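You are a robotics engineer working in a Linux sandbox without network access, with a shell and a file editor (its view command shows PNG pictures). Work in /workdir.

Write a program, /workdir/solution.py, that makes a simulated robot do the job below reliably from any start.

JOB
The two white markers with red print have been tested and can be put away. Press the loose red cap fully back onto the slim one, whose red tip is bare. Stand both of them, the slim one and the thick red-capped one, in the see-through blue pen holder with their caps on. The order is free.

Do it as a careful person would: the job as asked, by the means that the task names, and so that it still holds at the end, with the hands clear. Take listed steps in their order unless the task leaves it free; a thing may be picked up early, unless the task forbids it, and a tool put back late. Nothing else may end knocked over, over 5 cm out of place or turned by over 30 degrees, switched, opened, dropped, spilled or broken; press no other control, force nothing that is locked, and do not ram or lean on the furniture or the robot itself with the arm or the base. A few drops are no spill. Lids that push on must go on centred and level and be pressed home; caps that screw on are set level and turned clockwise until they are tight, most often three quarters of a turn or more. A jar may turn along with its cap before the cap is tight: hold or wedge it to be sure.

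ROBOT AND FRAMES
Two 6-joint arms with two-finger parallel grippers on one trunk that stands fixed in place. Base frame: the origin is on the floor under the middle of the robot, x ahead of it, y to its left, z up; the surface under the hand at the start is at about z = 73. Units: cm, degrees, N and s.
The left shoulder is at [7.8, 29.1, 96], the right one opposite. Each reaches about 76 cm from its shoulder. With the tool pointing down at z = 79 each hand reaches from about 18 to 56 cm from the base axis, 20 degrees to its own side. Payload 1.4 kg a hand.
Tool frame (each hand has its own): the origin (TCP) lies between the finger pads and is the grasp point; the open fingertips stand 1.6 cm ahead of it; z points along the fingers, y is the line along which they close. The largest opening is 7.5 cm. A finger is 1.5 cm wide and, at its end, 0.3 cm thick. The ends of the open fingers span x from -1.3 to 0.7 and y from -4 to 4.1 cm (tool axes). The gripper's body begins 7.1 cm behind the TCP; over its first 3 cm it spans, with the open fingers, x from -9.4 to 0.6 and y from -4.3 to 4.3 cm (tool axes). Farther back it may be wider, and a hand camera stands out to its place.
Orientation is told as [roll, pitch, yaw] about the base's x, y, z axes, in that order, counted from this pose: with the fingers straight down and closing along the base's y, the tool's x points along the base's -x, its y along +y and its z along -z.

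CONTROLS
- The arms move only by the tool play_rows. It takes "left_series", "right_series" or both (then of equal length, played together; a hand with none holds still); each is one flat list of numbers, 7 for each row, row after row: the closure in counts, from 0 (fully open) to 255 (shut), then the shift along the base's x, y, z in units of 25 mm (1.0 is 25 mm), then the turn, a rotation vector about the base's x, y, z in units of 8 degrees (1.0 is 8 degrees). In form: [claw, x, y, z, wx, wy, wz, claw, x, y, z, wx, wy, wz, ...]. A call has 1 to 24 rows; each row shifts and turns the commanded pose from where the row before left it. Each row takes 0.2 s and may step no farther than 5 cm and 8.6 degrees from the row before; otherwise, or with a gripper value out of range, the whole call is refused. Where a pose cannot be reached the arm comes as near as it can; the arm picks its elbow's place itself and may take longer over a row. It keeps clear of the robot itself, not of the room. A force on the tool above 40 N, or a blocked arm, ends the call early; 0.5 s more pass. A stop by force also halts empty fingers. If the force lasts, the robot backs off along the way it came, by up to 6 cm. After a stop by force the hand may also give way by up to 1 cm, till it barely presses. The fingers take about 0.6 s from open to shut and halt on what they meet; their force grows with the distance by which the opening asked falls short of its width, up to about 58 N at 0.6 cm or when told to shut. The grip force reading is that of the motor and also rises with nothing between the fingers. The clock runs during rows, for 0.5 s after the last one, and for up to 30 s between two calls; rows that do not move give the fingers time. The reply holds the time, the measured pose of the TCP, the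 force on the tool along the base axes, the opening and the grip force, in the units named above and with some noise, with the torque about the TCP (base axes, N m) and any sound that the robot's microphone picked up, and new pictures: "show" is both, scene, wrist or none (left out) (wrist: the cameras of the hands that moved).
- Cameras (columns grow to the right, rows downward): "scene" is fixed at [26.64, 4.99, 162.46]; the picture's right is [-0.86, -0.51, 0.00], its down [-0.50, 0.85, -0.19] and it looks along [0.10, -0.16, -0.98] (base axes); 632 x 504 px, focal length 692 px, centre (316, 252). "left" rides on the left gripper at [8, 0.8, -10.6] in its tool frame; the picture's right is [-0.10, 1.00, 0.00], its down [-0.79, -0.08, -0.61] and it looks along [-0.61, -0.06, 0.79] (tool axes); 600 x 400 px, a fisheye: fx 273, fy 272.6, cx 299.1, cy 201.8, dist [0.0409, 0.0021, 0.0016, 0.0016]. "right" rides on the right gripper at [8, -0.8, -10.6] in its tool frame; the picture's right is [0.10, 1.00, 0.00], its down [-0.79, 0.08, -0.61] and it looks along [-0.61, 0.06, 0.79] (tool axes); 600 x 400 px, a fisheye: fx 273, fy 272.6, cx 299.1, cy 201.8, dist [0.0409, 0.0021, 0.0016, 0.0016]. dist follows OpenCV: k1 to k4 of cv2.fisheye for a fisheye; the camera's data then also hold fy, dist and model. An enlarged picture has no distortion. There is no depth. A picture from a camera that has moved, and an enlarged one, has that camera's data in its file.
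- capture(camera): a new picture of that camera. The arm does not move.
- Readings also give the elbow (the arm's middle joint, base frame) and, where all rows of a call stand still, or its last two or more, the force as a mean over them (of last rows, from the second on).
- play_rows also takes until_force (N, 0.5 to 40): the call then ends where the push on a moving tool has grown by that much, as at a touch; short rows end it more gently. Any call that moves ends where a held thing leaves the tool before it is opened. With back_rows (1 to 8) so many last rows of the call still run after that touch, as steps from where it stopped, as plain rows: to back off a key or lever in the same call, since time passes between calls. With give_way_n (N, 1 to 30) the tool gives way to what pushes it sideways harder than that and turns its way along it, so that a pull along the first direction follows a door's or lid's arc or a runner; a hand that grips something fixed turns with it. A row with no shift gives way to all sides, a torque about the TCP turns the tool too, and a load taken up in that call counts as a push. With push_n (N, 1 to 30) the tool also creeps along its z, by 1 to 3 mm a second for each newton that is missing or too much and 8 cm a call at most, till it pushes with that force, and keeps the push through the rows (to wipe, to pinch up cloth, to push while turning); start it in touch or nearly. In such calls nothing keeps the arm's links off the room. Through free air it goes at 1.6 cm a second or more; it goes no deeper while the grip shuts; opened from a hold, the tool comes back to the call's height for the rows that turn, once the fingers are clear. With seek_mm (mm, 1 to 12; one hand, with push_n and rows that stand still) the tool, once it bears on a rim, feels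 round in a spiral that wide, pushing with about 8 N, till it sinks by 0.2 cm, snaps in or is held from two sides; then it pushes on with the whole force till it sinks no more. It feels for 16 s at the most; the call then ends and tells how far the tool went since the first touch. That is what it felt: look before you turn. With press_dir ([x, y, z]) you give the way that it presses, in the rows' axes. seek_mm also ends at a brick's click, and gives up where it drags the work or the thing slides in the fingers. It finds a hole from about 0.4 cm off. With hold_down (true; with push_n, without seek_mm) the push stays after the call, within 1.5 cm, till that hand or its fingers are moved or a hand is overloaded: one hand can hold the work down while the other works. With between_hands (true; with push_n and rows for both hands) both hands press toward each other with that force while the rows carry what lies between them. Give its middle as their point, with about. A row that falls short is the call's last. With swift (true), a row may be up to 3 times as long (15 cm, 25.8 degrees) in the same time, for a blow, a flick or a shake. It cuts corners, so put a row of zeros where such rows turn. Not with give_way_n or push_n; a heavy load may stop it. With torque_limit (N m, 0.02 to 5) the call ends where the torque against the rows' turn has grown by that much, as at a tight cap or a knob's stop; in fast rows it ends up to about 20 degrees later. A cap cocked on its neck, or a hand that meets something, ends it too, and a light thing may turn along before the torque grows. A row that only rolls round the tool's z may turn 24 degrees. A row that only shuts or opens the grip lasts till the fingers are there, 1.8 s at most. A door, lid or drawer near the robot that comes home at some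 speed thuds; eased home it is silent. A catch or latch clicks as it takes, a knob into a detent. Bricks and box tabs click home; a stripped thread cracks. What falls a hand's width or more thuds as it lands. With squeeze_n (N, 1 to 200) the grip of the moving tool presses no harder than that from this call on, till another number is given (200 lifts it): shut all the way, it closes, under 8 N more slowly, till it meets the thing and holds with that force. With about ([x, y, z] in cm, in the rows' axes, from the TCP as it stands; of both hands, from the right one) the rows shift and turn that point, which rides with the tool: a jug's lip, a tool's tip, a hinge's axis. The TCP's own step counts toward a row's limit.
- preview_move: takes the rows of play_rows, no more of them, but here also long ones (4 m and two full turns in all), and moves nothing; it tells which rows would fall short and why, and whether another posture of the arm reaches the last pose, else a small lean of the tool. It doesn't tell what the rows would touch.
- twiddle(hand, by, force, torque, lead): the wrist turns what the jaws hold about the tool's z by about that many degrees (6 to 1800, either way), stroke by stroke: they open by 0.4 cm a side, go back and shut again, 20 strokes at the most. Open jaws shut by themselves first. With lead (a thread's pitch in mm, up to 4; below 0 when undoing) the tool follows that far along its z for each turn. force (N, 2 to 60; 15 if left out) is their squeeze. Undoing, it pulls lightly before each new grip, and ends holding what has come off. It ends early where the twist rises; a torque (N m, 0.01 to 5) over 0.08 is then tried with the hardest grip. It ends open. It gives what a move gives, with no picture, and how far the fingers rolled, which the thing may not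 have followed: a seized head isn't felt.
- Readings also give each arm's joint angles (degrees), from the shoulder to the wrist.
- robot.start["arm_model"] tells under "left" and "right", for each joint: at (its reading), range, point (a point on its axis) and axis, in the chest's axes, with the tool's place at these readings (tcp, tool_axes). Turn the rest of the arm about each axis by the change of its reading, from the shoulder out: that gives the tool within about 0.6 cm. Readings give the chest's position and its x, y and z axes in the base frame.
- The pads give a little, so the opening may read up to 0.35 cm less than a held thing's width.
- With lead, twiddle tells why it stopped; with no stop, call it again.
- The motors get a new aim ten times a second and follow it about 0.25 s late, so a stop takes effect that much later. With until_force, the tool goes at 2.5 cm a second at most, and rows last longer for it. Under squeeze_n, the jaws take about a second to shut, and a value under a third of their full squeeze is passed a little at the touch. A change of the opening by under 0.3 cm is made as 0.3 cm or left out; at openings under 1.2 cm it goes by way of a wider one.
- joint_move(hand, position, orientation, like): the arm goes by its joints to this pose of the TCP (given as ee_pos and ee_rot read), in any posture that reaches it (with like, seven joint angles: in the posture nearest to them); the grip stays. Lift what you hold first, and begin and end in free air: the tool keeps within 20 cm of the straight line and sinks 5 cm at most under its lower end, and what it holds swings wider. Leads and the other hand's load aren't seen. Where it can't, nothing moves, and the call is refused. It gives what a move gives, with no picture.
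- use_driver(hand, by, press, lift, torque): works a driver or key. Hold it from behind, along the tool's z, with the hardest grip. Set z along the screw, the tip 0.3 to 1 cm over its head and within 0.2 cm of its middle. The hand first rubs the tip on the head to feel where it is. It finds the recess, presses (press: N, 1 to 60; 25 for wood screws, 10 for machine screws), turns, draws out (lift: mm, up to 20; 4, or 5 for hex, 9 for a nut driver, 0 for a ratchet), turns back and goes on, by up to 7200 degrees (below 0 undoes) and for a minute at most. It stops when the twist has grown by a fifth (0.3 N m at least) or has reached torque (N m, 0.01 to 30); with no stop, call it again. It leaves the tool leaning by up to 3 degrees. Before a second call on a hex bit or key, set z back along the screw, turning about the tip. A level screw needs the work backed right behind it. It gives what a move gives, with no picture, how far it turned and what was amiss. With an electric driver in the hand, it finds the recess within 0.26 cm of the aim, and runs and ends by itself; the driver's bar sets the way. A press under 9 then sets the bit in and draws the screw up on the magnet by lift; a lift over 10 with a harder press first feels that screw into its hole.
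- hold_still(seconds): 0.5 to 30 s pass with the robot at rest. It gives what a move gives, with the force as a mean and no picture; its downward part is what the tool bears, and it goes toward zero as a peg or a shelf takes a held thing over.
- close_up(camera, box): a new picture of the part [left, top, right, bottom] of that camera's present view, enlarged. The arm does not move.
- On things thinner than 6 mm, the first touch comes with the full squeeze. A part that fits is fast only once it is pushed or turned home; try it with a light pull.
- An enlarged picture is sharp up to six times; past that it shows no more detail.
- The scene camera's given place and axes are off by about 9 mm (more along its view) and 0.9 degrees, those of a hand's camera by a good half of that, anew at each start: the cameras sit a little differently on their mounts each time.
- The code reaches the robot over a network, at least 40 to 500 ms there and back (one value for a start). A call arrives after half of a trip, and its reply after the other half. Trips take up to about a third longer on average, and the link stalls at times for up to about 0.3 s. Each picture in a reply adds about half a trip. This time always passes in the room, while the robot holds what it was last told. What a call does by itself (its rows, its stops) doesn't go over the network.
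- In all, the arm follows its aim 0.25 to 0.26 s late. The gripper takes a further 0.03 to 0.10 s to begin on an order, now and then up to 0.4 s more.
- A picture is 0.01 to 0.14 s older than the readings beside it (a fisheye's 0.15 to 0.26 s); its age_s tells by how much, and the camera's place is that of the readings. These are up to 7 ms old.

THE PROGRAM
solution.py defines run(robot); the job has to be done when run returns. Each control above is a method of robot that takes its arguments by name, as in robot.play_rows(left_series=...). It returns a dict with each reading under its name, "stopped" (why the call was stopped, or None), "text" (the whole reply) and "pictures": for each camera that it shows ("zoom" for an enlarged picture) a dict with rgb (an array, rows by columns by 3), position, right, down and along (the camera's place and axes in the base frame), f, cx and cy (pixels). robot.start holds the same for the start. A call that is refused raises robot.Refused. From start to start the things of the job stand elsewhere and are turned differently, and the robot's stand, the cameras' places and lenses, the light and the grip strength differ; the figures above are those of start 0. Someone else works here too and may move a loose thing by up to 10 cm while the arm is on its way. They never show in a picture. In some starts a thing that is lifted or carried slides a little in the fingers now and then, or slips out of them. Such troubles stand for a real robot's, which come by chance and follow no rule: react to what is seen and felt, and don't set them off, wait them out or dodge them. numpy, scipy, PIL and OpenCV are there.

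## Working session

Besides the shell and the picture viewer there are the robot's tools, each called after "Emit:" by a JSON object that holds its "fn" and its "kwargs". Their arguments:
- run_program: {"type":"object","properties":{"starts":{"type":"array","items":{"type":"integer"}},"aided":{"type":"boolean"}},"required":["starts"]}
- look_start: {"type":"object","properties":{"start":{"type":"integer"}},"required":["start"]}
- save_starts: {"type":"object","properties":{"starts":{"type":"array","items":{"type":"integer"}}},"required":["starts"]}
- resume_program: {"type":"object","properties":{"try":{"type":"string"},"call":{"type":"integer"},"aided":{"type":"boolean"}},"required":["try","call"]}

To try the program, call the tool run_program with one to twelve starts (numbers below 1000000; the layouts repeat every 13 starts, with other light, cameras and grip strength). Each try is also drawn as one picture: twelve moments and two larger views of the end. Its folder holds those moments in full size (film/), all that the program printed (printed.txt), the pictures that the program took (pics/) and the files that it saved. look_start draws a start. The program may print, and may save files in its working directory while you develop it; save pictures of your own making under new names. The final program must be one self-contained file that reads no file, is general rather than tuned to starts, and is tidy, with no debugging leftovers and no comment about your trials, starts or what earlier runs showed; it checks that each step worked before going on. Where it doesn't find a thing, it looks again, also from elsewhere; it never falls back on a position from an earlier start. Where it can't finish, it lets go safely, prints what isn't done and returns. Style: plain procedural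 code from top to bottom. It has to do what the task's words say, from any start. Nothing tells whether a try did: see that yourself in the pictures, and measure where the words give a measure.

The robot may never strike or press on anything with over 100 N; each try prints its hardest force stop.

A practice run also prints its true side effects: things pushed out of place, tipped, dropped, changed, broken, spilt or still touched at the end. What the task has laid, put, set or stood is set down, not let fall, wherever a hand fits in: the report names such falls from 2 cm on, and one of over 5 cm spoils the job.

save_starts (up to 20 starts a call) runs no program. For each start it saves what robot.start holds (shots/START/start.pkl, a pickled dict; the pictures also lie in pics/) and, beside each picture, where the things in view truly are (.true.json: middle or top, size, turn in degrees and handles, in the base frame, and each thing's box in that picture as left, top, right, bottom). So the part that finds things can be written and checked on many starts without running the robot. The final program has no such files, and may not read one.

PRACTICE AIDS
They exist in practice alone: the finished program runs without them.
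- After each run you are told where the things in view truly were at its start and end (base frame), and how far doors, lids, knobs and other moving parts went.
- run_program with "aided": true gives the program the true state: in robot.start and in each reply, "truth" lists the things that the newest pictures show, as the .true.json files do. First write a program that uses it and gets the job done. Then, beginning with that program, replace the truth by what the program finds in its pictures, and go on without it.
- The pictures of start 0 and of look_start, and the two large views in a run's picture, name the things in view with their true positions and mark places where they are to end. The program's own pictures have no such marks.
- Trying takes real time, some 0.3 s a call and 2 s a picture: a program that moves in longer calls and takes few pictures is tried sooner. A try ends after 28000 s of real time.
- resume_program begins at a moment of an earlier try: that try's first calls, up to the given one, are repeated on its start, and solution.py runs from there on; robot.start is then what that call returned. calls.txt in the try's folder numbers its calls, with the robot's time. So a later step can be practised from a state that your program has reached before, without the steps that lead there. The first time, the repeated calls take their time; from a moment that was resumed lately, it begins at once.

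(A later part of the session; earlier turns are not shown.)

Emit:
{"fn": "run_program", "kwargs": {"starts": [738,739,740,741,742,743,744,745,746,748,749,750]}}

```text
start 738: the program ran to its end; ended at 368 s after 341 calls; force stops 0; side effects: none; picture: runs/040_start738/film.png
truly, at the start (base frame, cm): red ink permanent marker middle [44.8, 0.4, 73.8], turned 179.0 degrees; pen holder top [54.2, -9.3, 73.4], turned -69.0 degrees; red ink slim permanent marker middle [49.0, -17.3, 73.6], turned 172.0 degrees; slim permanent marker cap middle [34.9, -8.0, 75.1], turned 180.0 degrees; fineliner cap middle [44.8, -13.4, 73.6], turned -39.0 degrees; refillable permanent marker cap middle [46.8, 11.4, 73.8], turned 117.0 degrees; permanent marker cap middle [44.7, -4.7, 73.8], turned 179.0 degrees; fineliner middle [48.1, -9.4, 73.5], turned -39.0 degrees; pen holder middle [54.2, -9.3, 78.4], turned -69.0 degrees; black ink refillable permanent marker middle [51.4, 13.7, 73.8], turned 117.0 degrees; rubber stamp middle [49.0, 27.0, 76.9], turned -160.0 degrees; curled top note middle [63.7, -27.2, 75.9], its own corners [[68.0, -26.7, 79.0], [59.6, -28.8, 79.0], [59.8, -29.6, 73.6], [68.2, -27.5, 73.6]], 36% lying open; click pen middle [63.0, -26.2, 74.0], turned 104.0 degrees; sticky note pad middle [63.2, -25.2, 73.3], turned -166.0 degrees
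truly, at the end (base frame, cm): red ink permanent marker middle [54.9, -11.2, 80.0], turned 78.0 degrees; pen holder top [54.4, -8.7, 73.4], turned -74.0 degrees; red ink slim permanent marker middle [54.4, -6.4, 79.9], turned 103.0 degrees; rubber stamp middle [49.0, 27.0, 76.9], turned -160.0 degrees; fineliner cap middle [44.8, -13.4, 73.6], turned -38.0 degrees; ink pad middle [50.0, 41.0, 73.8], turned 180.0 degrees; refillable permanent marker cap middle [46.8, 11.4, 73.8], turned 117.0 degrees; permanent marker cap middle [54.9, -11.2, 85.2], turned 78.0 degrees; black ink refillable permanent marker middle [51.4, 13.7, 73.8], turned 117.0 degrees; fineliner middle [48.1, -9.3, 73.5], turned -37.0 degrees; slim permanent marker cap middle [54.4, -6.4, 85.0], turned -135.0 degrees; pen holder middle [54.4, -8.7, 78.4], turned -74.0 degrees; marker refill pot middle [50.0, 56.0, 76.5], turned -120.0 degrees; curled top note middle [63.7, -27.2, 75.9], its own corners [[68.0, -26.7, 79.0], [59.6, -28.8, 79.0], [59.8, -29.6, 73.6], [68.2, -27.5, 73.6]], 36% lying open; block of packing slips middle [64.0, 32.5, 73.5], turned -172.0 degrees; click pen middle [63.0, -26.2, 74.0], turned 104.0 degrees
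truly, parts that move: click pen button slides from 0 (shut) to 8 (open) mm: -0 at the start, -0 to -0 on the way, -0 at the end
Not done: the slim marker does not stand in the holder.

start 739: the program ran to its end; ended at 314 s after 268 calls; force stops 0; side effects: none; picture: runs/040_start739/film.png
truly, at the start (base frame, cm): red ink permanent marker middle [39.8, 0.4, 73.8], turned 179.0 degrees; pen holder top [49.8, -11.6, 73.4], turned 9.0 degrees; red ink slim permanent marker middle [40.0, -16.6, 73.6], turned 180.0 degrees; refillable permanent marker cap middle [41.8, 11.4, 73.8], turned 117.0 degrees; slim permanent marker cap middle [29.9, -8.0, 75.1], turned 180.0 degrees; permanent marker cap middle [39.7, -4.7, 73.8], turned 179.0 degrees; black ink refillable permanent marker middle [46.4, 13.7, 73.8], turned 117.0 degrees; pen holder middle [49.8, -11.6, 78.4], turned 9.0 degrees; rubber stamp middle [44.0, 27.0, 76.9], turned -160.0 degrees; fineliner middle [46.3, -18.3, 73.5], turned 12.0 degrees; slim permanent marker cap middle [60.9, -0.7, 73.7], turned 28.0 degrees; fineliner cap middle [47.4, -23.4, 73.5], turned 12.0 degrees; slim whiteboard marker cap middle [64.3, 3.5, 73.7], turned 20.0 degrees; black ink slim permanent marker middle [63.3, -5.2, 73.7], turned 28.0 degrees; black ink slim whiteboard marker middle [66.0, -1.3, 73.7], turned 20.0 degrees; gel pen cap middle [68.2, 4.3, 73.6], turned -163.0 degrees
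truly, at the end (base frame, cm): red ink permanent marker middle [50.3, -14.2, 80.0], turned 83.0 degrees; pen holder top [49.8, -11.6, 73.4], turned 9.0 degrees; red ink slim permanent marker middle [50.1, -9.2, 79.9], turned 78.0 degrees; rubber stamp middle [44.0, 27.0, 76.9], turned -160.0 degrees; permanent marker cap middle [50.3, -14.1, 85.2], turned 83.0 degrees; ink pad middle [45.0, 41.0, 73.8], turned 180.0 degrees; fineliner cap middle [47.4, -23.4, 73.5], turned 12.0 degrees; refillable permanent marker cap middle [41.8, 11.4, 73.8], turned 117.0 degrees; fineliner middle [46.3, -18.3, 73.5], turned 12.0 degrees; slim permanent marker cap middle [50.1, -9.3, 85.0], turned -140.0 degrees; black ink refillable permanent marker middle [46.4, 13.7, 73.8], turned 117.0 degrees; pen holder middle [49.8, -11.6, 78.4], turned 9.0 degrees; marker refill pot middle [45.0, 56.0, 76.5], turned -120.0 degrees; curled top note middle [58.7, -27.2, 75.9], its own corners [[63.0, -26.7, 79.0], [54.7, -28.8, 79.0], [54.8, -29.6, 73.6], [63.2, -27.5, 73.6]], 36% lying open; block of packing slips middle [59.0, 32.5, 73.5], turned -172.0 degrees; click pen middle [58.0, -26.2, 74.0], turned 104.0 degrees
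truly, parts that move: click pen button slides from 0 (shut) to 8 (open) mm: -0 at the start, -0 to -0 on the way, -0 at the end

start 740: the program ran to its end; ended at 330 s after 265 calls; force stops 0; side effects: none; picture: runs/040_start740/film.png
truly, at the start (base frame, cm): red ink permanent marker middle [49.8, 0.4, 73.8], turned 179.0 degrees; pen holder top [59.5, -10.8, 73.4], turned -28.0 degrees; red ink slim permanent marker middle [50.0, -16.6, 73.6], turned 180.0 degrees; slim permanent marker cap middle [39.9, -8.0, 75.1], turned 180.0 degrees; permanent marker cap middle [49.7, -4.7, 73.8], turned 179.0 degrees; fineliner cap middle [55.1, -20.2, 73.6], turned -178.0 degrees; fineliner middle [54.9, -14.9, 73.5], turned -179.0 degrees; pen holder middle [59.5, -10.8, 78.4], turned -28.0 degrees; refillable permanent marker cap middle [51.8, 11.4, 73.8], turned 117.0 degrees; rubber stamp middle [54.0, 27.0, 76.9], turned -160.0 degrees; black ink refillable permanent marker middle [56.4, 13.7, 73.8], turned 117.0 degrees; curled top note middle [68.7, -27.2, 75.9], its own corners [[73.0, -26.7, 79.0], [64.6, -28.8, 79.0], [64.8, -29.6, 73.6], [73.2, -27.5, 73.6]], 36% lying open; sticky note pad middle [68.2, -25.2, 73.3], turned -166.0 degrees; click pen middle [68.0, -26.2, 74.0], turned 104.0 degrees; click pen button middle [74.4, -24.7, 74.0], slid to -0.0 (shut 0.0, open 0.8); slim permanent marker cap middle [70.9, -0.7, 73.7], turned 28.0 degrees
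truly, at the end (base frame, cm): red ink permanent marker middle [61.9, -12.5, 80.0], turned 108.0 degrees; pen holder top [59.5, -10.8, 73.4], turned -28.0 degrees; red ink slim permanent marker middle [58.0, -9.7, 79.9], turned 86.0 degrees; rubber stamp middle [54.0, 27.0, 76.9], turned -160.0 degrees; fineliner cap middle [55.1, -20.2, 73.6], turned -178.0 degrees; refillable permanent marker cap middle [51.8, 11.4, 73.8], turned 117.0 degrees; ink pad middle [55.0, 41.0, 73.8], turned 180.0 degrees; slim permanent marker cap middle [58.0, -9.6, 85.0], turned 101.0 degrees; fineliner middle [54.9, -14.9, 73.5], turned -179.0 degrees; black ink refillable permanent marker middle [56.4, 13.7, 73.8], turned 117.0 degrees; permanent marker cap middle [61.9, -12.5, 85.2], turned 108.0 degrees; pen holder middle [59.5, -10.8, 78.4], turned -28.0 degrees; marker refill pot middle [55.0, 56.0, 76.5], turned -120.0 degrees
truly, parts that move: click pen button slides from 0 (shut) to 8 (open) mm: -0 at the start, -0 to -0 on the way, -0 at the end

start 741: the program ran to its end; ended at 323 s after 245 calls; force stops 0; side effects: none; picture: runs/040_start741/film.png
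truly, at the start (base frame, cm): red ink permanent marker middle [44.8, 0.4, 73.8], turned 179.0 degrees; pen holder top [55.2, -6.3, 73.4], turned -153.0 degrees; red ink slim permanent marker middle [45.0, -16.6, 73.6], turned 180.0 degrees; slim permanent marker cap middle [34.9, -8.0, 75.1], turned 180.0 degrees; curled top note middle [63.7, -27.2, 75.9], its own corners [[68.0, -26.7, 79.0], [59.6, -28.8, 79.0], [59.8, -29.6, 73.6], [68.2, -27.5, 73.6]], 36% lying open; refillable permanent marker cap middle [46.8, 11.4, 73.8], turned 117.0 degrees; permanent marker cap middle [44.7, -4.7, 73.8], turned 179.0 degrees; click pen middle [63.0, -26.2, 74.0], turned 104.0 degrees; sticky note pad middle [63.2, -25.2, 73.3], turned -166.0 degrees; pen holder middle [55.2, -6.3, 78.4], turned -153.0 degrees; fineliner cap middle [50.1, 2.7, 73.6], turned 56.0 degrees; black ink refillable permanent marker middle [51.4, 13.7, 73.8], turned 117.0 degrees; rubber stamp middle [49.0, 27.0, 76.9], turned -160.0 degrees; fineliner middle [54.5, -0.2, 73.5], turned 56.0 degrees; black ink slim permanent marker middle [68.3, -5.2, 73.7], turned 28.0 degrees; slim permanent marker cap middle [65.9, -0.7, 73.7], turned 28.0 degrees
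truly, at the end (base frame, cm): red ink permanent marker middle [56.6, -8.9, 80.0], turned 105.0 degrees; pen holder top [55.2, -6.3, 73.4], turned -153.0 degrees; red ink slim permanent marker middle [54.7, -4.3, 79.9], turned 82.0 degrees; rubber stamp middle [49.0, 27.0, 76.9], turned -160.0 degrees; ink pad middle [50.0, 41.0, 73.8], turned 180.0 degrees; refillable permanent marker cap middle [46.8, 11.4, 73.8], turned 117.0 degrees; black ink refillable permanent marker middle [51.4, 13.7, 73.8], turned 117.0 degrees; permanent marker cap middle [56.6, -8.9, 85.2], turned 105.0 degrees; slim permanent marker cap middle [54.7, -4.2, 85.0], turned 122.0 degrees; marker refill pot middle [50.0, 56.0, 76.5], turned -120.0 degrees; pen holder middle [55.2, -6.3, 78.4], turned -153.0 degrees; fineliner cap middle [50.1, 2.7, 73.6], turned 56.0 degrees; curled top note middle [63.7, -27.2, 75.9], its own corners [[68.0, -26.7, 79.0], [59.6, -28.8, 79.0], [59.8, -29.6, 73.6], [68.2, -27.5, 73.6]], 36% lying open; click pen middle [63.0, -26.2, 74.0], turned 104.0 degrees; sticky note pad middle [63.2, -25.2, 73.3], turned -166.0 degrees; block of packing slips middle [64.0, 32.5, 73.5], turned -172.0 degrees

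start 742: the program ran to its end; ended at 427 s after 307 calls; force stops 0; side effects: none; picture: runs/040_start742/film.png
truly, at the start (base frame, cm): red ink permanent marker middle [49.8, 10.4, 73.8], turned 179.0 degrees; red ink slim permanent marker middle [50.0, -6.6, 73.6], turned 180.0 degrees; slim permanent marker cap middle [39.9, 2.0, 75.1], turned 180.0 degrees; pen holder middle [58.8, -1.6, 78.4], turned 71.0 degrees; permanent marker cap middle [49.7, 5.3, 73.8], turned 179.0 degrees; refillable permanent marker cap middle [51.8, 21.4, 73.8], turned 117.0 degrees; fineliner middle [63.6, -5.5, 73.5], turned -79.0 degrees; curled top note middle [68.7, -17.2, 75.9], its own corners [[73.0, -16.7, 79.0], [64.7, -18.8, 79.0], [64.8, -19.6, 73.6], [73.2, -17.5, 73.6]], 36% lying open; click pen middle [68.0, -16.2, 74.0], turned 104.0 degrees; sticky note pad middle [68.2, -15.2, 73.3], turned -166.0 degrees; black ink refillable permanent marker middle [56.4, 23.7, 73.8], turned 117.0 degrees; fineliner cap middle [68.7, -4.5, 73.6], turned -79.0 degrees; rubber stamp middle [54.0, 37.0, 76.9], turned -160.0 degrees
truly, at the end (base frame, cm): red ink permanent marker middle [61.3, -3.2, 80.0], turned 62.0 degrees; red ink slim permanent marker middle [56.6, -0.7, 79.9], turned 63.0 degrees; refillable permanent marker cap middle [51.8, 21.4, 73.8], turned 117.0 degrees; rubber stamp middle [54.0, 37.0, 76.9], turned -160.0 degrees; black ink refillable permanent marker middle [56.4, 23.7, 73.8], turned 117.0 degrees; ink pad middle [55.0, 51.0, 73.8], turned 180.0 degrees; slim permanent marker cap middle [56.6, -0.7, 85.0], turned 75.0 degrees
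truly, parts that move: click pen button slides from 0 (shut) to 8 (open) mm: -0 at the start, -0 to -0 on the way, -0 at the end

start 743: the program ran to its end; ended at 423 s after 271 calls; force stops 0; side effects: none; picture: runs/040_start743/film.png
truly, at the start (base frame, cm): red ink permanent marker middle [39.8, 10.4, 73.8], turned 179.0 degrees; pen holder top [48.6, -3.0, 73.4], turned 45.0 degrees; red ink slim permanent marker middle [40.0, -6.6, 73.6], turned 180.0 degrees; slim permanent marker cap middle [29.9, 2.0, 75.1], turned 180.0 degrees; pen holder middle [48.6, -3.0, 78.4], turned 45.0 degrees; permanent marker cap middle [39.7, 5.3, 73.8], turned 179.0 degrees; fineliner middle [51.1, -8.6, 73.5], turned -106.0 degrees; refillable permanent marker cap middle [41.8, 21.4, 73.8], turned 117.0 degrees; curled top note middle [58.7, -17.2, 75.9], its own corners [[63.0, -16.7, 79.0], [54.7, -18.8, 79.0], [54.8, -19.6, 73.6], [63.2, -17.5, 73.6]], 36% lying open; fineliner cap middle [56.2, -10.0, 73.6], turned -106.0 degrees; click pen middle [58.0, -16.2, 74.0], turned 104.0 degrees; sticky note pad middle [58.2, -15.2, 73.3], turned -166.0 degrees; black ink refillable permanent marker middle [46.4, 23.7, 73.8], turned 117.0 degrees; rubber stamp middle [44.0, 37.0, 76.9], turned -160.0 degrees; slim permanent marker cap middle [60.9, 9.3, 73.7], turned 28.0 degrees; black ink slim permanent marker middle [63.3, 4.8, 73.7], turned 28.0 degrees
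truly, at the end (base frame, cm): red ink permanent marker middle [50.4, -5.1, 80.0], turned 107.0 degrees; pen holder top [48.6, -3.0, 73.4], turned 45.0 degrees; red ink slim permanent marker middle [47.5, -1.0, 79.9], turned 116.0 degrees; rubber stamp middle [44.0, 37.0, 76.9], turned -160.0 degrees; refillable permanent marker cap middle [41.8, 21.4, 73.8], turned 117.0 degrees; black ink refillable permanent marker middle [46.4, 23.7, 73.8], turned 117.0 degrees; permanent marker cap middle [50.4, -5.0, 85.2], turned 107.0 degrees; ink pad middle [45.0, 51.0, 73.8], turned 180.0 degrees; slim permanent marker cap middle [47.5, -1.1, 85.0], turned -118.0 degrees; fineliner middle [51.1, -8.6, 73.5], turned -106.0 degrees; pen holder middle [48.6, -3.0, 78.4], turned 45.0 degrees; curled top note middle [58.7, -17.2, 75.9], its own corners [[63.0, -16.7, 79.0], [54.7, -18.8, 79.0], [54.8, -19.6, 73.6], [63.2, -17.5, 73.6]], 36% lying open; click pen middle [58.0, -16.2, 74.0], turned 104.0 degrees; block of packing slips middle [59.0, 42.5, 73.5], turned -172.0 degrees; sticky note pad middle [58.2, -15.2, 73.3], turned -166.0 degrees
truly, parts that move: click pen button slides from 0 (shut) to 8 (open) mm: -0 at the start, -0 to -0 on the way, -0 at the end

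start 744: the program ran to its end; ended at 298 s after 222 calls; force stops 0; side effects: none; picture: runs/040_start744/film.png
truly, at the start (base frame, cm): red ink permanent marker middle [39.8, 5.4, 73.8], turned 179.0 degrees; pen holder top [50.2, -4.5, 73.4], turned 12.0 degrees; red ink slim permanent marker middle [40.0, -11.6, 73.6], turned 180.0 degrees; slim permanent marker cap middle [29.9, -3.0, 75.1], turned 180.0 degrees; permanent marker cap middle [39.7, 0.3, 73.8], turned 179.0 degrees; refillable permanent marker cap middle [41.8, 16.4, 73.8], turned 117.0 degrees; pen holder middle [50.2, -4.5, 78.4], turned 12.0 degrees; fineliner middle [49.3, -10.6, 73.5], turned -139.0 degrees; fineliner cap middle [52.8, -14.5, 73.6], turned -139.0 degrees; black ink refillable permanent marker middle [46.4, 18.7, 73.8], turned 117.0 degrees; curled top note middle [58.7, -22.2, 75.9], its own corners [[63.0, -21.7, 79.0], [54.7, -23.8, 79.0], [54.8, -24.6, 73.6], [63.2, -22.5, 73.6]], 36% lying open; click pen middle [58.0, -21.2, 74.0], turned 104.0 degrees; sticky note pad middle [58.2, -20.2, 73.3], turned -166.0 degrees; rubber stamp middle [44.0, 32.0, 76.9], turned -160.0 degrees; slim permanent marker cap middle [60.9, 4.3, 73.7], turned 28.0 degrees; black ink slim permanent marker middle [63.3, -0.2, 73.7], turned 28.0 degrees
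truly, at the end (base frame, cm): red ink permanent marker middle [50.9, -7.5, 80.0], turned 59.0 degrees; pen holder top [50.2, -4.5, 73.4], turned 12.0 degrees; red ink slim permanent marker middle [49.9, -2.4, 79.9], turned -74.0 degrees; rubber stamp middle [44.0, 32.0, 76.9], turned -160.0 degrees; refillable permanent marker cap middle [41.8, 16.4, 73.8], turned 117.0 degrees; black ink refillable permanent marker middle [46.4, 18.7, 73.8], turned 117.0 degrees; ink pad middle [45.0, 46.0, 73.8], turned 180.0 degrees; permanent marker cap middle [50.9, -7.4, 85.2], turned 59.0 degrees; fineliner middle [49.3, -10.6, 73.5], turned -139.0 degrees; slim permanent marker cap middle [49.8, -2.5, 85.0], turned -130.0 degrees; fineliner cap middle [52.8, -14.5, 73.6], turned -139.0 degrees; curled top note middle [58.7, -22.2, 75.9], its own corners [[63.0, -21.7, 79.0], [54.7, -23.8, 79.0], [54.8, -24.6, 73.6], [63.2, -22.5, 73.6]], 36% lying open; pen holder middle [50.2, -4.5, 78.4], turned 12.0 degrees; click pen middle [58.0, -21.2, 74.0], turned 104.0 degrees; sticky note pad middle [58.2, -20.2, 73.3], turned -166.0 degrees; block of packing slips middle [59.0, 37.5, 73.5], turned -172.0 degrees
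truly, parts that move: click pen button slides from 0 (shut) to 8 (open) mm: -0 at the start, -0 to -0 on the way, -0 at the end

start 745: the program ran to its end; ended at 302 s after 262 calls; force stops 0; side effects: none; picture: runs/040_start745/film.png
truly, at the start (base frame, cm): red ink permanent marker middle [49.8, 0.4, 73.8], turned 179.0 degrees; pen holder top [59.8, -9.7, 73.4], turned 158.0 degrees; red ink slim permanent marker middle [50.0, -16.6, 73.6], turned 180.0 degrees; slim permanent marker cap middle [39.9, -8.0, 75.1], turned 180.0 degrees; permanent marker cap middle [49.7, -4.7, 73.8], turned 179.0 degrees; pen holder middle [59.8, -9.7, 78.4], turned 158.0 degrees; ink pad middle [55.0, 41.0, 73.8], turned 180.0 degrees; rubber stamp middle [54.0, 27.0, 76.9], turned -160.0 degrees; marker refill pot middle [55.0, 56.0, 76.5], turned -120.0 degrees; fineliner middle [64.0, -5.2, 73.5], turned 7.0 degrees; curled top note middle [68.7, -27.2, 75.9], its own corners [[73.0, -26.7, 79.0], [64.6, -28.8, 79.0], [64.8, -29.6, 73.6], [73.2, -27.5, 73.6]], 36% lying open; sticky note pad middle [68.2, -25.2, 73.3], turned -166.0 degrees; click pen middle [68.0, -26.2, 74.0], turned 104.0 degrees; fineliner cap middle [63.2, 0.0, 73.6], turned 7.0 degrees; refillable permanent marker cap middle [51.8, 11.4, 73.8], turned 117.0 degrees; mesh pen pot middle [55.5, 69.0, 77.9], turned 180.0 degrees
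truly, at the end (base frame, cm): red ink permanent marker middle [62.0, -11.2, 80.0], turned 101.0 degrees; pen holder top [59.8, -9.7, 73.4], turned 158.0 degrees; red ink slim permanent marker middle [57.9, -8.6, 79.9], turned 110.0 degrees; rubber stamp middle [54.0, 27.0, 76.9], turned -160.0 degrees; refillable permanent marker cap middle [51.8, 11.4, 73.8], turned 117.0 degrees; ink pad middle [55.0, 41.0, 73.8], turned 180.0 degrees; slim permanent marker cap middle [57.8, -8.6, 85.0], turned 107.0 degrees; black ink refillable permanent marker middle [56.4, 13.7, 73.8], turned 117.0 degrees; permanent marker cap middle [62.0, -11.1, 85.2], turned 101.0 degrees; pen holder middle [59.8, -9.7, 78.4], turned 158.0 degrees; marker refill pot middle [55.0, 56.0, 76.5], turned -120.0 degrees
truly, parts that move: click pen button slides from 0 (shut) to 8 (open) mm: -0 at the start, -0 to -0 on the way, -0 at the end

start 746: the program ran to its end; ended at 276 s after 239 calls; force stops 0; side effects: none; picture: runs/040_start746/film.png
truly, at the start (base frame, cm): red ink permanent marker middle [49.8, 0.4, 73.8], turned 179.0 degrees; pen holder top [60.0, -8.1, 73.4], turned 87.0 degrees; red ink slim permanent marker middle [50.0, -16.6, 73.6], turned 180.0 degrees; slim permanent marker cap middle [39.9, -8.0, 75.1], turned 180.0 degrees; permanent marker cap middle [49.7, -4.7, 73.8], turned 179.0 degrees; pen holder middle [60.0, -8.1, 78.4], turned 87.0 degrees; refillable permanent marker cap middle [51.8, 11.4, 73.8], turned 117.0 degrees; fineliner middle [65.6, -10.6, 73.5], turned -64.0 degrees; curled top note middle [68.7, -27.2, 75.9], its own corners [[73.0, -26.7, 79.0], [64.6, -28.8, 79.0], [64.8, -29.6, 73.6], [73.2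, -27.5, 73.6]], 36% lying open; sticky note pad middle [68.2, -25.2, 73.3], turned -166.0 degrees; click pen middle [68.0, -26.2, 74.0], turned 104.0 degrees; black ink refillable permanent marker middle [56.4, 13.7, 73.8], turned 117.0 degrees; rubber stamp middle [54.0, 27.0, 76.9], turned -160.0 degrees; fineliner cap middle [70.3, -8.2, 73.6], turned -64.0 degrees; click pen button middle [74.4, -24.7, 74.0], slid to -0.0 (shut 0.0, open 0.8); slim permanent marker cap middle [70.9, -0.7, 73.7], turned 28.0 degrees
truly, at the end (base frame, cm): red ink permanent marker middle [59.8, -10.5, 80.0], turned 110.0 degrees; pen holder top [60.0, -8.1, 73.4], turned 87.0 degrees; red ink slim permanent marker middle [60.8, -6.1, 79.9], turned 73.0 degrees; rubber stamp middle [54.0, 27.0, 76.9], turned -160.0 degrees; refillable permanent marker cap middle [51.8, 11.4, 73.8], turned 117.0 degrees; ink pad middle [55.0, 41.0, 73.8], turned 180.0 degrees; permanent marker cap middle [59.7, -10.5, 85.2], turned 110.0 degrees; black ink refillable permanent marker middle [56.4, 13.7, 73.8], turned 117.0 degrees; slim permanent marker cap middle [60.8, -6.0, 85.0], turned 74.0 degrees; marker refill pot middle [55.0, 56.0, 76.5], turned -120.0 degrees; pen holder middle [60.0, -8.1, 78.4], turned 87.0 degrees
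truly, parts that move: click pen button slides from 0 (shut) to 8 (open) mm: -0 at the start, -0 to -0 on the way, -0 at the end

start 748: the program ran to its end; ended at 255 s after 220 calls; force stops 0; side effects: none; picture: runs/040_start748/film.png
truly, at the start (base frame, cm): red ink permanent marker middle [44.8, 10.4, 73.8], turned 179.0 degrees; pen holder top [56.1, -1.5, 73.4], turned 82.0 degrees; red ink slim permanent marker middle [45.0, -6.6, 73.6], turned 180.0 degrees; slim permanent marker cap middle [34.9, 2.0, 75.1], turned 180.0 degrees; refillable permanent marker cap middle [46.8, 21.4, 73.8], turned 117.0 degrees; permanent marker cap middle [44.7, 5.3, 73.8], turned 179.0 degrees; black ink refillable permanent marker middle [51.4, 23.7, 73.8], turned 117.0 degrees; pen holder middle [56.1, -1.5, 78.4], turned 82.0 degrees; rubber stamp middle [49.0, 37.0, 76.9], turned -160.0 degrees; slim permanent marker cap middle [65.9, 9.3, 73.7], turned 28.0 degrees; fineliner middle [61.5, -4.4, 73.5], turned -68.0 degrees; slim whiteboard marker cap middle [69.3, 13.5, 73.7], turned 20.0 degrees; curled top note middle [63.7, -17.2, 75.9], its own corners [[68.0, -16.7, 79.0], [59.7, -18.8, 79.0], [59.8, -19.6, 73.6], [68.2, -17.5, 73.6]], 36% lying open; sticky note pad middle [63.2, -15.2, 73.3], turned -166.0 degrees; click pen middle [63.0, -16.2, 74.0], turned 104.0 degrees; black ink slim permanent marker middle [68.3, 4.8, 73.7], turned 28.0 degrees
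truly, at the end (base frame, cm): red ink permanent marker middle [58.9, -2.5, 80.0], turned 44.0 degrees; pen holder top [56.1, -1.5, 73.4], turned 82.0 degrees; red ink slim permanent marker middle [54.2, -1.2, 79.9], turned 9.0 degrees; refillable permanent marker cap middle [46.8, 21.4, 73.8], turned 117.0 degrees; rubber stamp middle [49.0, 37.0, 76.9], turned -160.0 degrees; black ink refillable permanent marker middle [51.4, 23.7, 73.8], turned 117.0 degrees; ink pad middle [50.0, 51.0, 73.8], turned 180.0 degrees; slim permanent marker cap middle [54.2, -1.1, 85.0], turned 119.0 degrees; permanent marker cap middle [58.9, -2.5, 85.2], turned 44.0 degrees; curled top note middle [63.7, -17.2, 75.9], its own corners [[68.0, -16.7, 79.0], [59.7, -18.8, 79.0], [59.8, -19.6, 73.6], [68.2, -17.5, 73.6]], 36% lying open
truly, parts that move: click pen button slides from 0 (shut) to 8 (open) mm: -0 at the start, -0 to -0 on the way, -0 at the end

start 749: the program ran to its end; ended at 307 s after 280 calls; force stops 0; side effects: none; picture: runs/040_start749/film.png
truly, at the start (base frame, cm): red ink permanent marker middle [44.8, 0.4, 73.8], turned 179.0 degrees; pen holder top [53.9, -10.3, 73.4], turned -23.0 degrees; red ink slim permanent marker middle [45.0, -16.6, 73.6], turned 180.0 degrees; slim permanent marker cap middle [34.9, -8.0, 75.1], turned 180.0 degrees; fineliner middle [49.7, -14.8, 73.5], turned -174.0 degrees; fineliner cap middle [50.3, -20.0, 73.6], turned -174.0 degrees; permanent marker cap middle [44.7, -4.7, 73.8], turned 179.0 degrees; pen holder middle [53.9, -10.3, 78.4], turned -23.0 degrees; ink pad middle [50.0, 41.0, 73.8], turned 180.0 degrees; rubber stamp middle [49.0, 27.0, 76.9], turned -160.0 degrees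; marker refill pot middle [50.0, 56.0, 76.5], turned -120.0 degrees; curled top note middle [63.7, -27.2, 75.9], its own corners [[68.0, -26.7, 79.0], [59.6, -28.8, 79.0], [59.8, -29.6, 73.6], [68.2, -27.5, 73.6]], 36% lying open; sticky note pad middle [63.2, -25.2, 73.3], turned -166.0 degrees; click pen middle [63.0, -26.2, 74.0], turned 104.0 degrees; refillable permanent marker cap middle [46.8, 11.4, 73.8], turned 117.0 degrees; mesh pen pot middle [50.5, 69.0, 77.9], turned 180.0 degrees
truly, at the end (base frame, cm): red ink permanent marker middle [56.3, -11.7, 80.0], turned 97.0 degrees; pen holder top [53.9, -10.3, 73.4], turned -23.0 degrees; red ink slim permanent marker middle [52.5, -9.3, 79.9], turned 82.0 degrees; rubber stamp middle [49.0, 27.0, 76.9], turned -160.0 degrees; fineliner cap middle [50.3, -20.0, 73.6], turned -174.0 degrees; slim permanent marker cap middle [52.4, -9.3, 85.0], turned -137.0 degrees; ink pad middle [50.0, 41.0, 73.8], turned 180.0 degrees; refillable permanent marker cap middle [46.8, 11.4, 73.8], turned 117.0 degrees; fineliner middle [49.7, -14.8, 73.5], turned -174.0 degrees; permanent marker cap middle [56.3, -11.7, 85.2], turned 97.0 degrees; black ink refillable permanent marker middle [51.4, 13.7, 73.8], turned 117.0 degrees; pen holder middle [53.9, -10.3, 78.4], turned -23.0 degrees; marker refill pot middle [50.0, 56.0, 76.5], turned -120.0 degrees; curled top note middle [63.7, -27.2, 75.9], its own corners [[68.0, -26.7, 79.0], [59.6, -28.8, 79.0], [59.8, -29.6, 73.6], [68.2, -27.5, 73.6]], 36% lying open; click pen middle [63.0, -26.2, 74.0], turned 104.0 degrees; sticky note pad middle [63.2, -25.2, 73.3], turned -166.0 degrees
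truly, parts that move: click pen button slides from 0 (shut) to 8 (open) mm: -0 at the start, -0 to -0 on the way, -0 at the end

start 750: the program ran to its end; ended at 315 s after 238 calls; force stops 0; side effects: none; picture: runs/040_start750/film.png
truly, at the start (base frame, cm): red ink permanent marker middle [44.8, 5.4, 73.8], turned 179.0 degrees; pen holder top [56.0, -3.9, 73.4], turned 9.0 degrees; red ink slim permanent marker middle [45.0, -11.6, 73.6], turned 180.0 degrees; slim permanent marker cap middle [34.9, -3.0, 75.1], turned 180.0 degrees; permanent marker cap middle [44.7, 0.3, 73.8], turned 179.0 degrees; fineliner middle [54.8, -9.9, 73.5], turned -142.0 degrees; pen holder middle [56.0, -3.9, 78.4], turned 9.0 degrees; fineliner cap middle [58.1, -14.0, 73.6], turned -141.0 degrees; curled top note middle [63.7, -22.2, 75.9], its own corners [[68.0, -21.7, 79.0], [59.7, -23.8, 79.0], [59.8, -24.6, 73.6], [68.2, -22.5, 73.6]], 36% lying open; sticky note pad middle [63.2, -20.2, 73.3], turned -166.0 degrees; click pen middle [63.0, -21.2, 74.0], turned 104.0 degrees; ink pad middle [50.0, 46.0, 73.8], turned 180.0 degrees; rubber stamp middle [49.0, 32.0, 76.9], turned -160.0 degrees; marker refill pot middle [50.0, 61.0, 76.5], turned -120.0 degrees; refillable permanent marker cap middle [46.8, 16.4, 73.8], turned 117.0 degrees; black ink slim permanent marker middle [68.3, -0.2, 73.7], turned 28.0 degrees
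truly, at the end (base frame, cm): red ink permanent marker middle [56.2, -6.5, 80.0], turned 82.0 degrees; pen holder top [56.0, -3.9, 73.4], turned 9.0 degrees; red ink slim permanent marker middle [56.4, -1.5, 79.9], turned 76.0 degrees; rubber stamp middle [49.0, 32.0, 76.9], turned -160.0 degrees; refillable permanent marker cap middle [46.8, 16.4, 73.8], turned 117.0 degrees; black ink refillable permanent marker middle [51.4, 18.7, 73.8], turned 117.0 degrees; ink pad middle [50.0, 46.0, 73.8], turned 180.0 degrees; permanent marker cap middle [56.2, -6.4, 85.2], turned 82.0 degrees; fineliner middle [54.8, -9.9, 73.5], turned -142.0 degrees; fineliner cap middle [58.1, -14.0, 73.6], turned -141.0 degrees; slim permanent marker cap middle [56.4, -1.4, 85.0], turned 33.0 degrees; curled top note middle [63.7, -22.2, 75.9], its own corners [[68.0, -21.7, 79.0], [59.7, -23.8, 79.0], [59.8, -24.6, 73.6], [68.2, -22.5, 73.6]], 36% lying open; pen holder middle [56.0, -3.9, 78.4], turned 9.0 degrees; marker refill pot middle [50.0, 61.0, 76.5], turned -120.0 degrees; click pen middle [63.0, -21.2, 74.0], turned 104.0 degrees; block of packing slips middle [64.0, 37.5, 73.5], turned -172.0 degrees
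truly, parts that move: click pen button slides from 0 (shut) to 8 (open) mm: -0 at the start, -0 to -0 on the way, -0 at the end
```

```bash
cd /workdir && ls runs | tail -15 && ls runs/040_start738 && cat runs/040_start738/printed.txt && ls runs/040_start738/pics | tail -30
```

```text
039_start735
039_start736
039_start737
040_start738
040_start739
040_start740
040_start741
040_start742
040_start743
040_start744
040_start745
040_start746
040_start748
040_start749
040_start750
calls.txt
film
film.png
pics
printed.txt
solution.py
Not done: the slim marker does not stand in the holder.
363_zoom.json
363_zoom.png
364_scene.json
364_scene.png
365_zoom.json
365_zoom.png
366_zoom.json
366_zoom.png
367_zoom.json
367_zoom.png
368_zoom.json
368_zoom.png
369_zoom.json
369_zoom.png
370_zoom.json
370_zoom.png
371_zoom.json
371_zoom.png
372_zoom.json
372_zoom.png
373_zoom.json
373_zoom.png
374_zoom.json
374_zoom.png
375_zoom.json
375_zoom.png
376_zoom.json
376_zoom.png
377_zoom.json
377_zoom.png
```

```bash
cd /workdir && cat src/g_run.py && cat build.sh && cat dev/strip.py
```

```text
# ---------------------------------------------------------------- the job

def begin(robot):
    start = robot.start
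    state.clear()
    state.update(robot=robot, reply=start, cameras=start["pictures"], things={}, holder=None, free=None,
                 stored={}, capped=False, snapped=False, failures=0, dice=np.random.default_rng(0),
                 arm={}, aim={}, slack={}, claw={}, mount={}, lens={}, held=dict.fromkeys(HANDS))
    for hand in HANDS:
        picture = start["pictures"][hand]
        p, R = hand_pose(hand)
        take_aim(hand)
        state["arm"][hand] = make_arm(start, hand)
        state["claw"][hand] = 0
        state["mount"][hand] = mount_error(make_view(picture), (p, R))
        state["lens"][hand] = R.T @ (picture["position"] - p) + state["mount"][hand], camera_axes(picture) @ R


def attempt(tries, step, *arguments):
    """Try a step till it works, so many times at most."""
    for failures in range(tries):
        state["failures"] = failures
        try:
            if step(*arguments):
                return True
        except state["robot"].Refused as refusal:
            print("A call was refused:", refusal)
        debug("FAILED", step.__name__, arguments)
    return False


def empty_hands():
    """Put down what the hands still hold: on a free part of the desk, else right below."""
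    for hand in HANDS:
        if state["held"][hand] and not attempt(3, put_down, hand, []):
            lowest = min(end[2] for end in ends(in_hand(hand)))
            set_down(hand, raised(hand_pose(hand), DESK + 0.5 - lowest))
        park(hand)
    return True


def run(robot):
    begin(robot)
    for _ in range(ROUNDS):
        if "thick" not in state["stored"]:
            attempt(TRIES, store_marker, "thick")
            attempt(2, empty_hands)
        if not state["capped"] and not attempt(TRIES, cap_marker):
            attempt(2, empty_hands)
        if state["capped"] and "slim" not in state["stored"]:
            attempt(TRIES, store_marker, "slim")
            attempt(2, empty_hands)
        attempt(1, look_for_strays, list(state["stored"]))
        if len(state["stored"]) == 2:
            break
    debug_truth("red ink", "slim permanent marker cap", "pen holder")
    if not state["capped"]:
        print("Not done: the cap is not on the slim marker.")
    for name in ("thick", "slim"):
        if name not in state["stored"]:
            print(f"Not done: the {name} marker does not stand in the holder.")
#!/bin/bash
cd /workdir; cat src/a_base.py src/dbg.py src/b_vision.py src/c_motion.py src/d_look.py src/e_plan.py src/f_job.py src/g_run.py $@ > solution.py; python3 -m py_compile solution.py && wc -l solution.py
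import re,ast
src=''.join(open(f'/workdir/src/{n}.py').read() for n in('a_base','b_vision','c_motion','d_look','e_plan','f_job','g_run'))
out='\n'.join(l for l in src.split('\n') if not re.match(r'\s*debug\w*\(',l))
out=re.sub(r'\n{4,}','\n\n\n',out).rstrip('\n')+'\n'
open('/workdir/solution.py','w').write(out)
tree=ast.parse(out)
assert 'debug' not in out and 'show(' not in out
names=[n.id for n in ast.walk(tree) if isinstance(n,ast.Name) and isinstance(n.ctx,ast.Load)]
import builtins
top=set()
for node in tree.body:
    if isinstance(node,ast.FunctionDef):
        top.add(node.name)
        if node.name not in names and node.name!='run': print('unused function',node.name)
    elif isinstance(node,ast.Assign):
        for n in ast.walk(node):
            if isinstance(n,ast.Name) and isinstance(n.ctx,ast.Store):
                top.add(n.id)
                if n.id not in names: print('unused constant',n.id)
top|={'cv2','np','Rotation'}
for node in tree.body:
    if isinstance(node,ast.FunctionDef):
        st={n.id for n in ast.walk(node) if isinstance(n,ast.Name) and isinstance(n.ctx,ast.Store)}|{a.arg for n in ast.walk(node) if isinstance(n,ast.arguments) for a in n.args+([n.vararg] if n.vararg else [])+([n.kwarg] if n.kwarg else [])}|{n.name for n in ast.walk(node) if isinstance(n,(ast.FunctionDef,ast.ExceptHandler)) and n is not node}
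        ld={n.id for n in ast.walk(node) if isinstance(n,ast.Name) and isinstance(n.ctx,ast.Load)}
        if st-ld-{'_'}: print(node.name,'unused',st-ld-{'_'})
        if ld-st-top-set(dir(builtins)): print(node.name,'UNDEFINED',ld-st-top-set(dir(builtins)))
        if st&top: print(node.name,'shadows',st&top)
L=out.split('\n'); print(len(L),'lines;',sum(len(l)>120 for l in L),'over 120; longest',max(map(len,L)))
```

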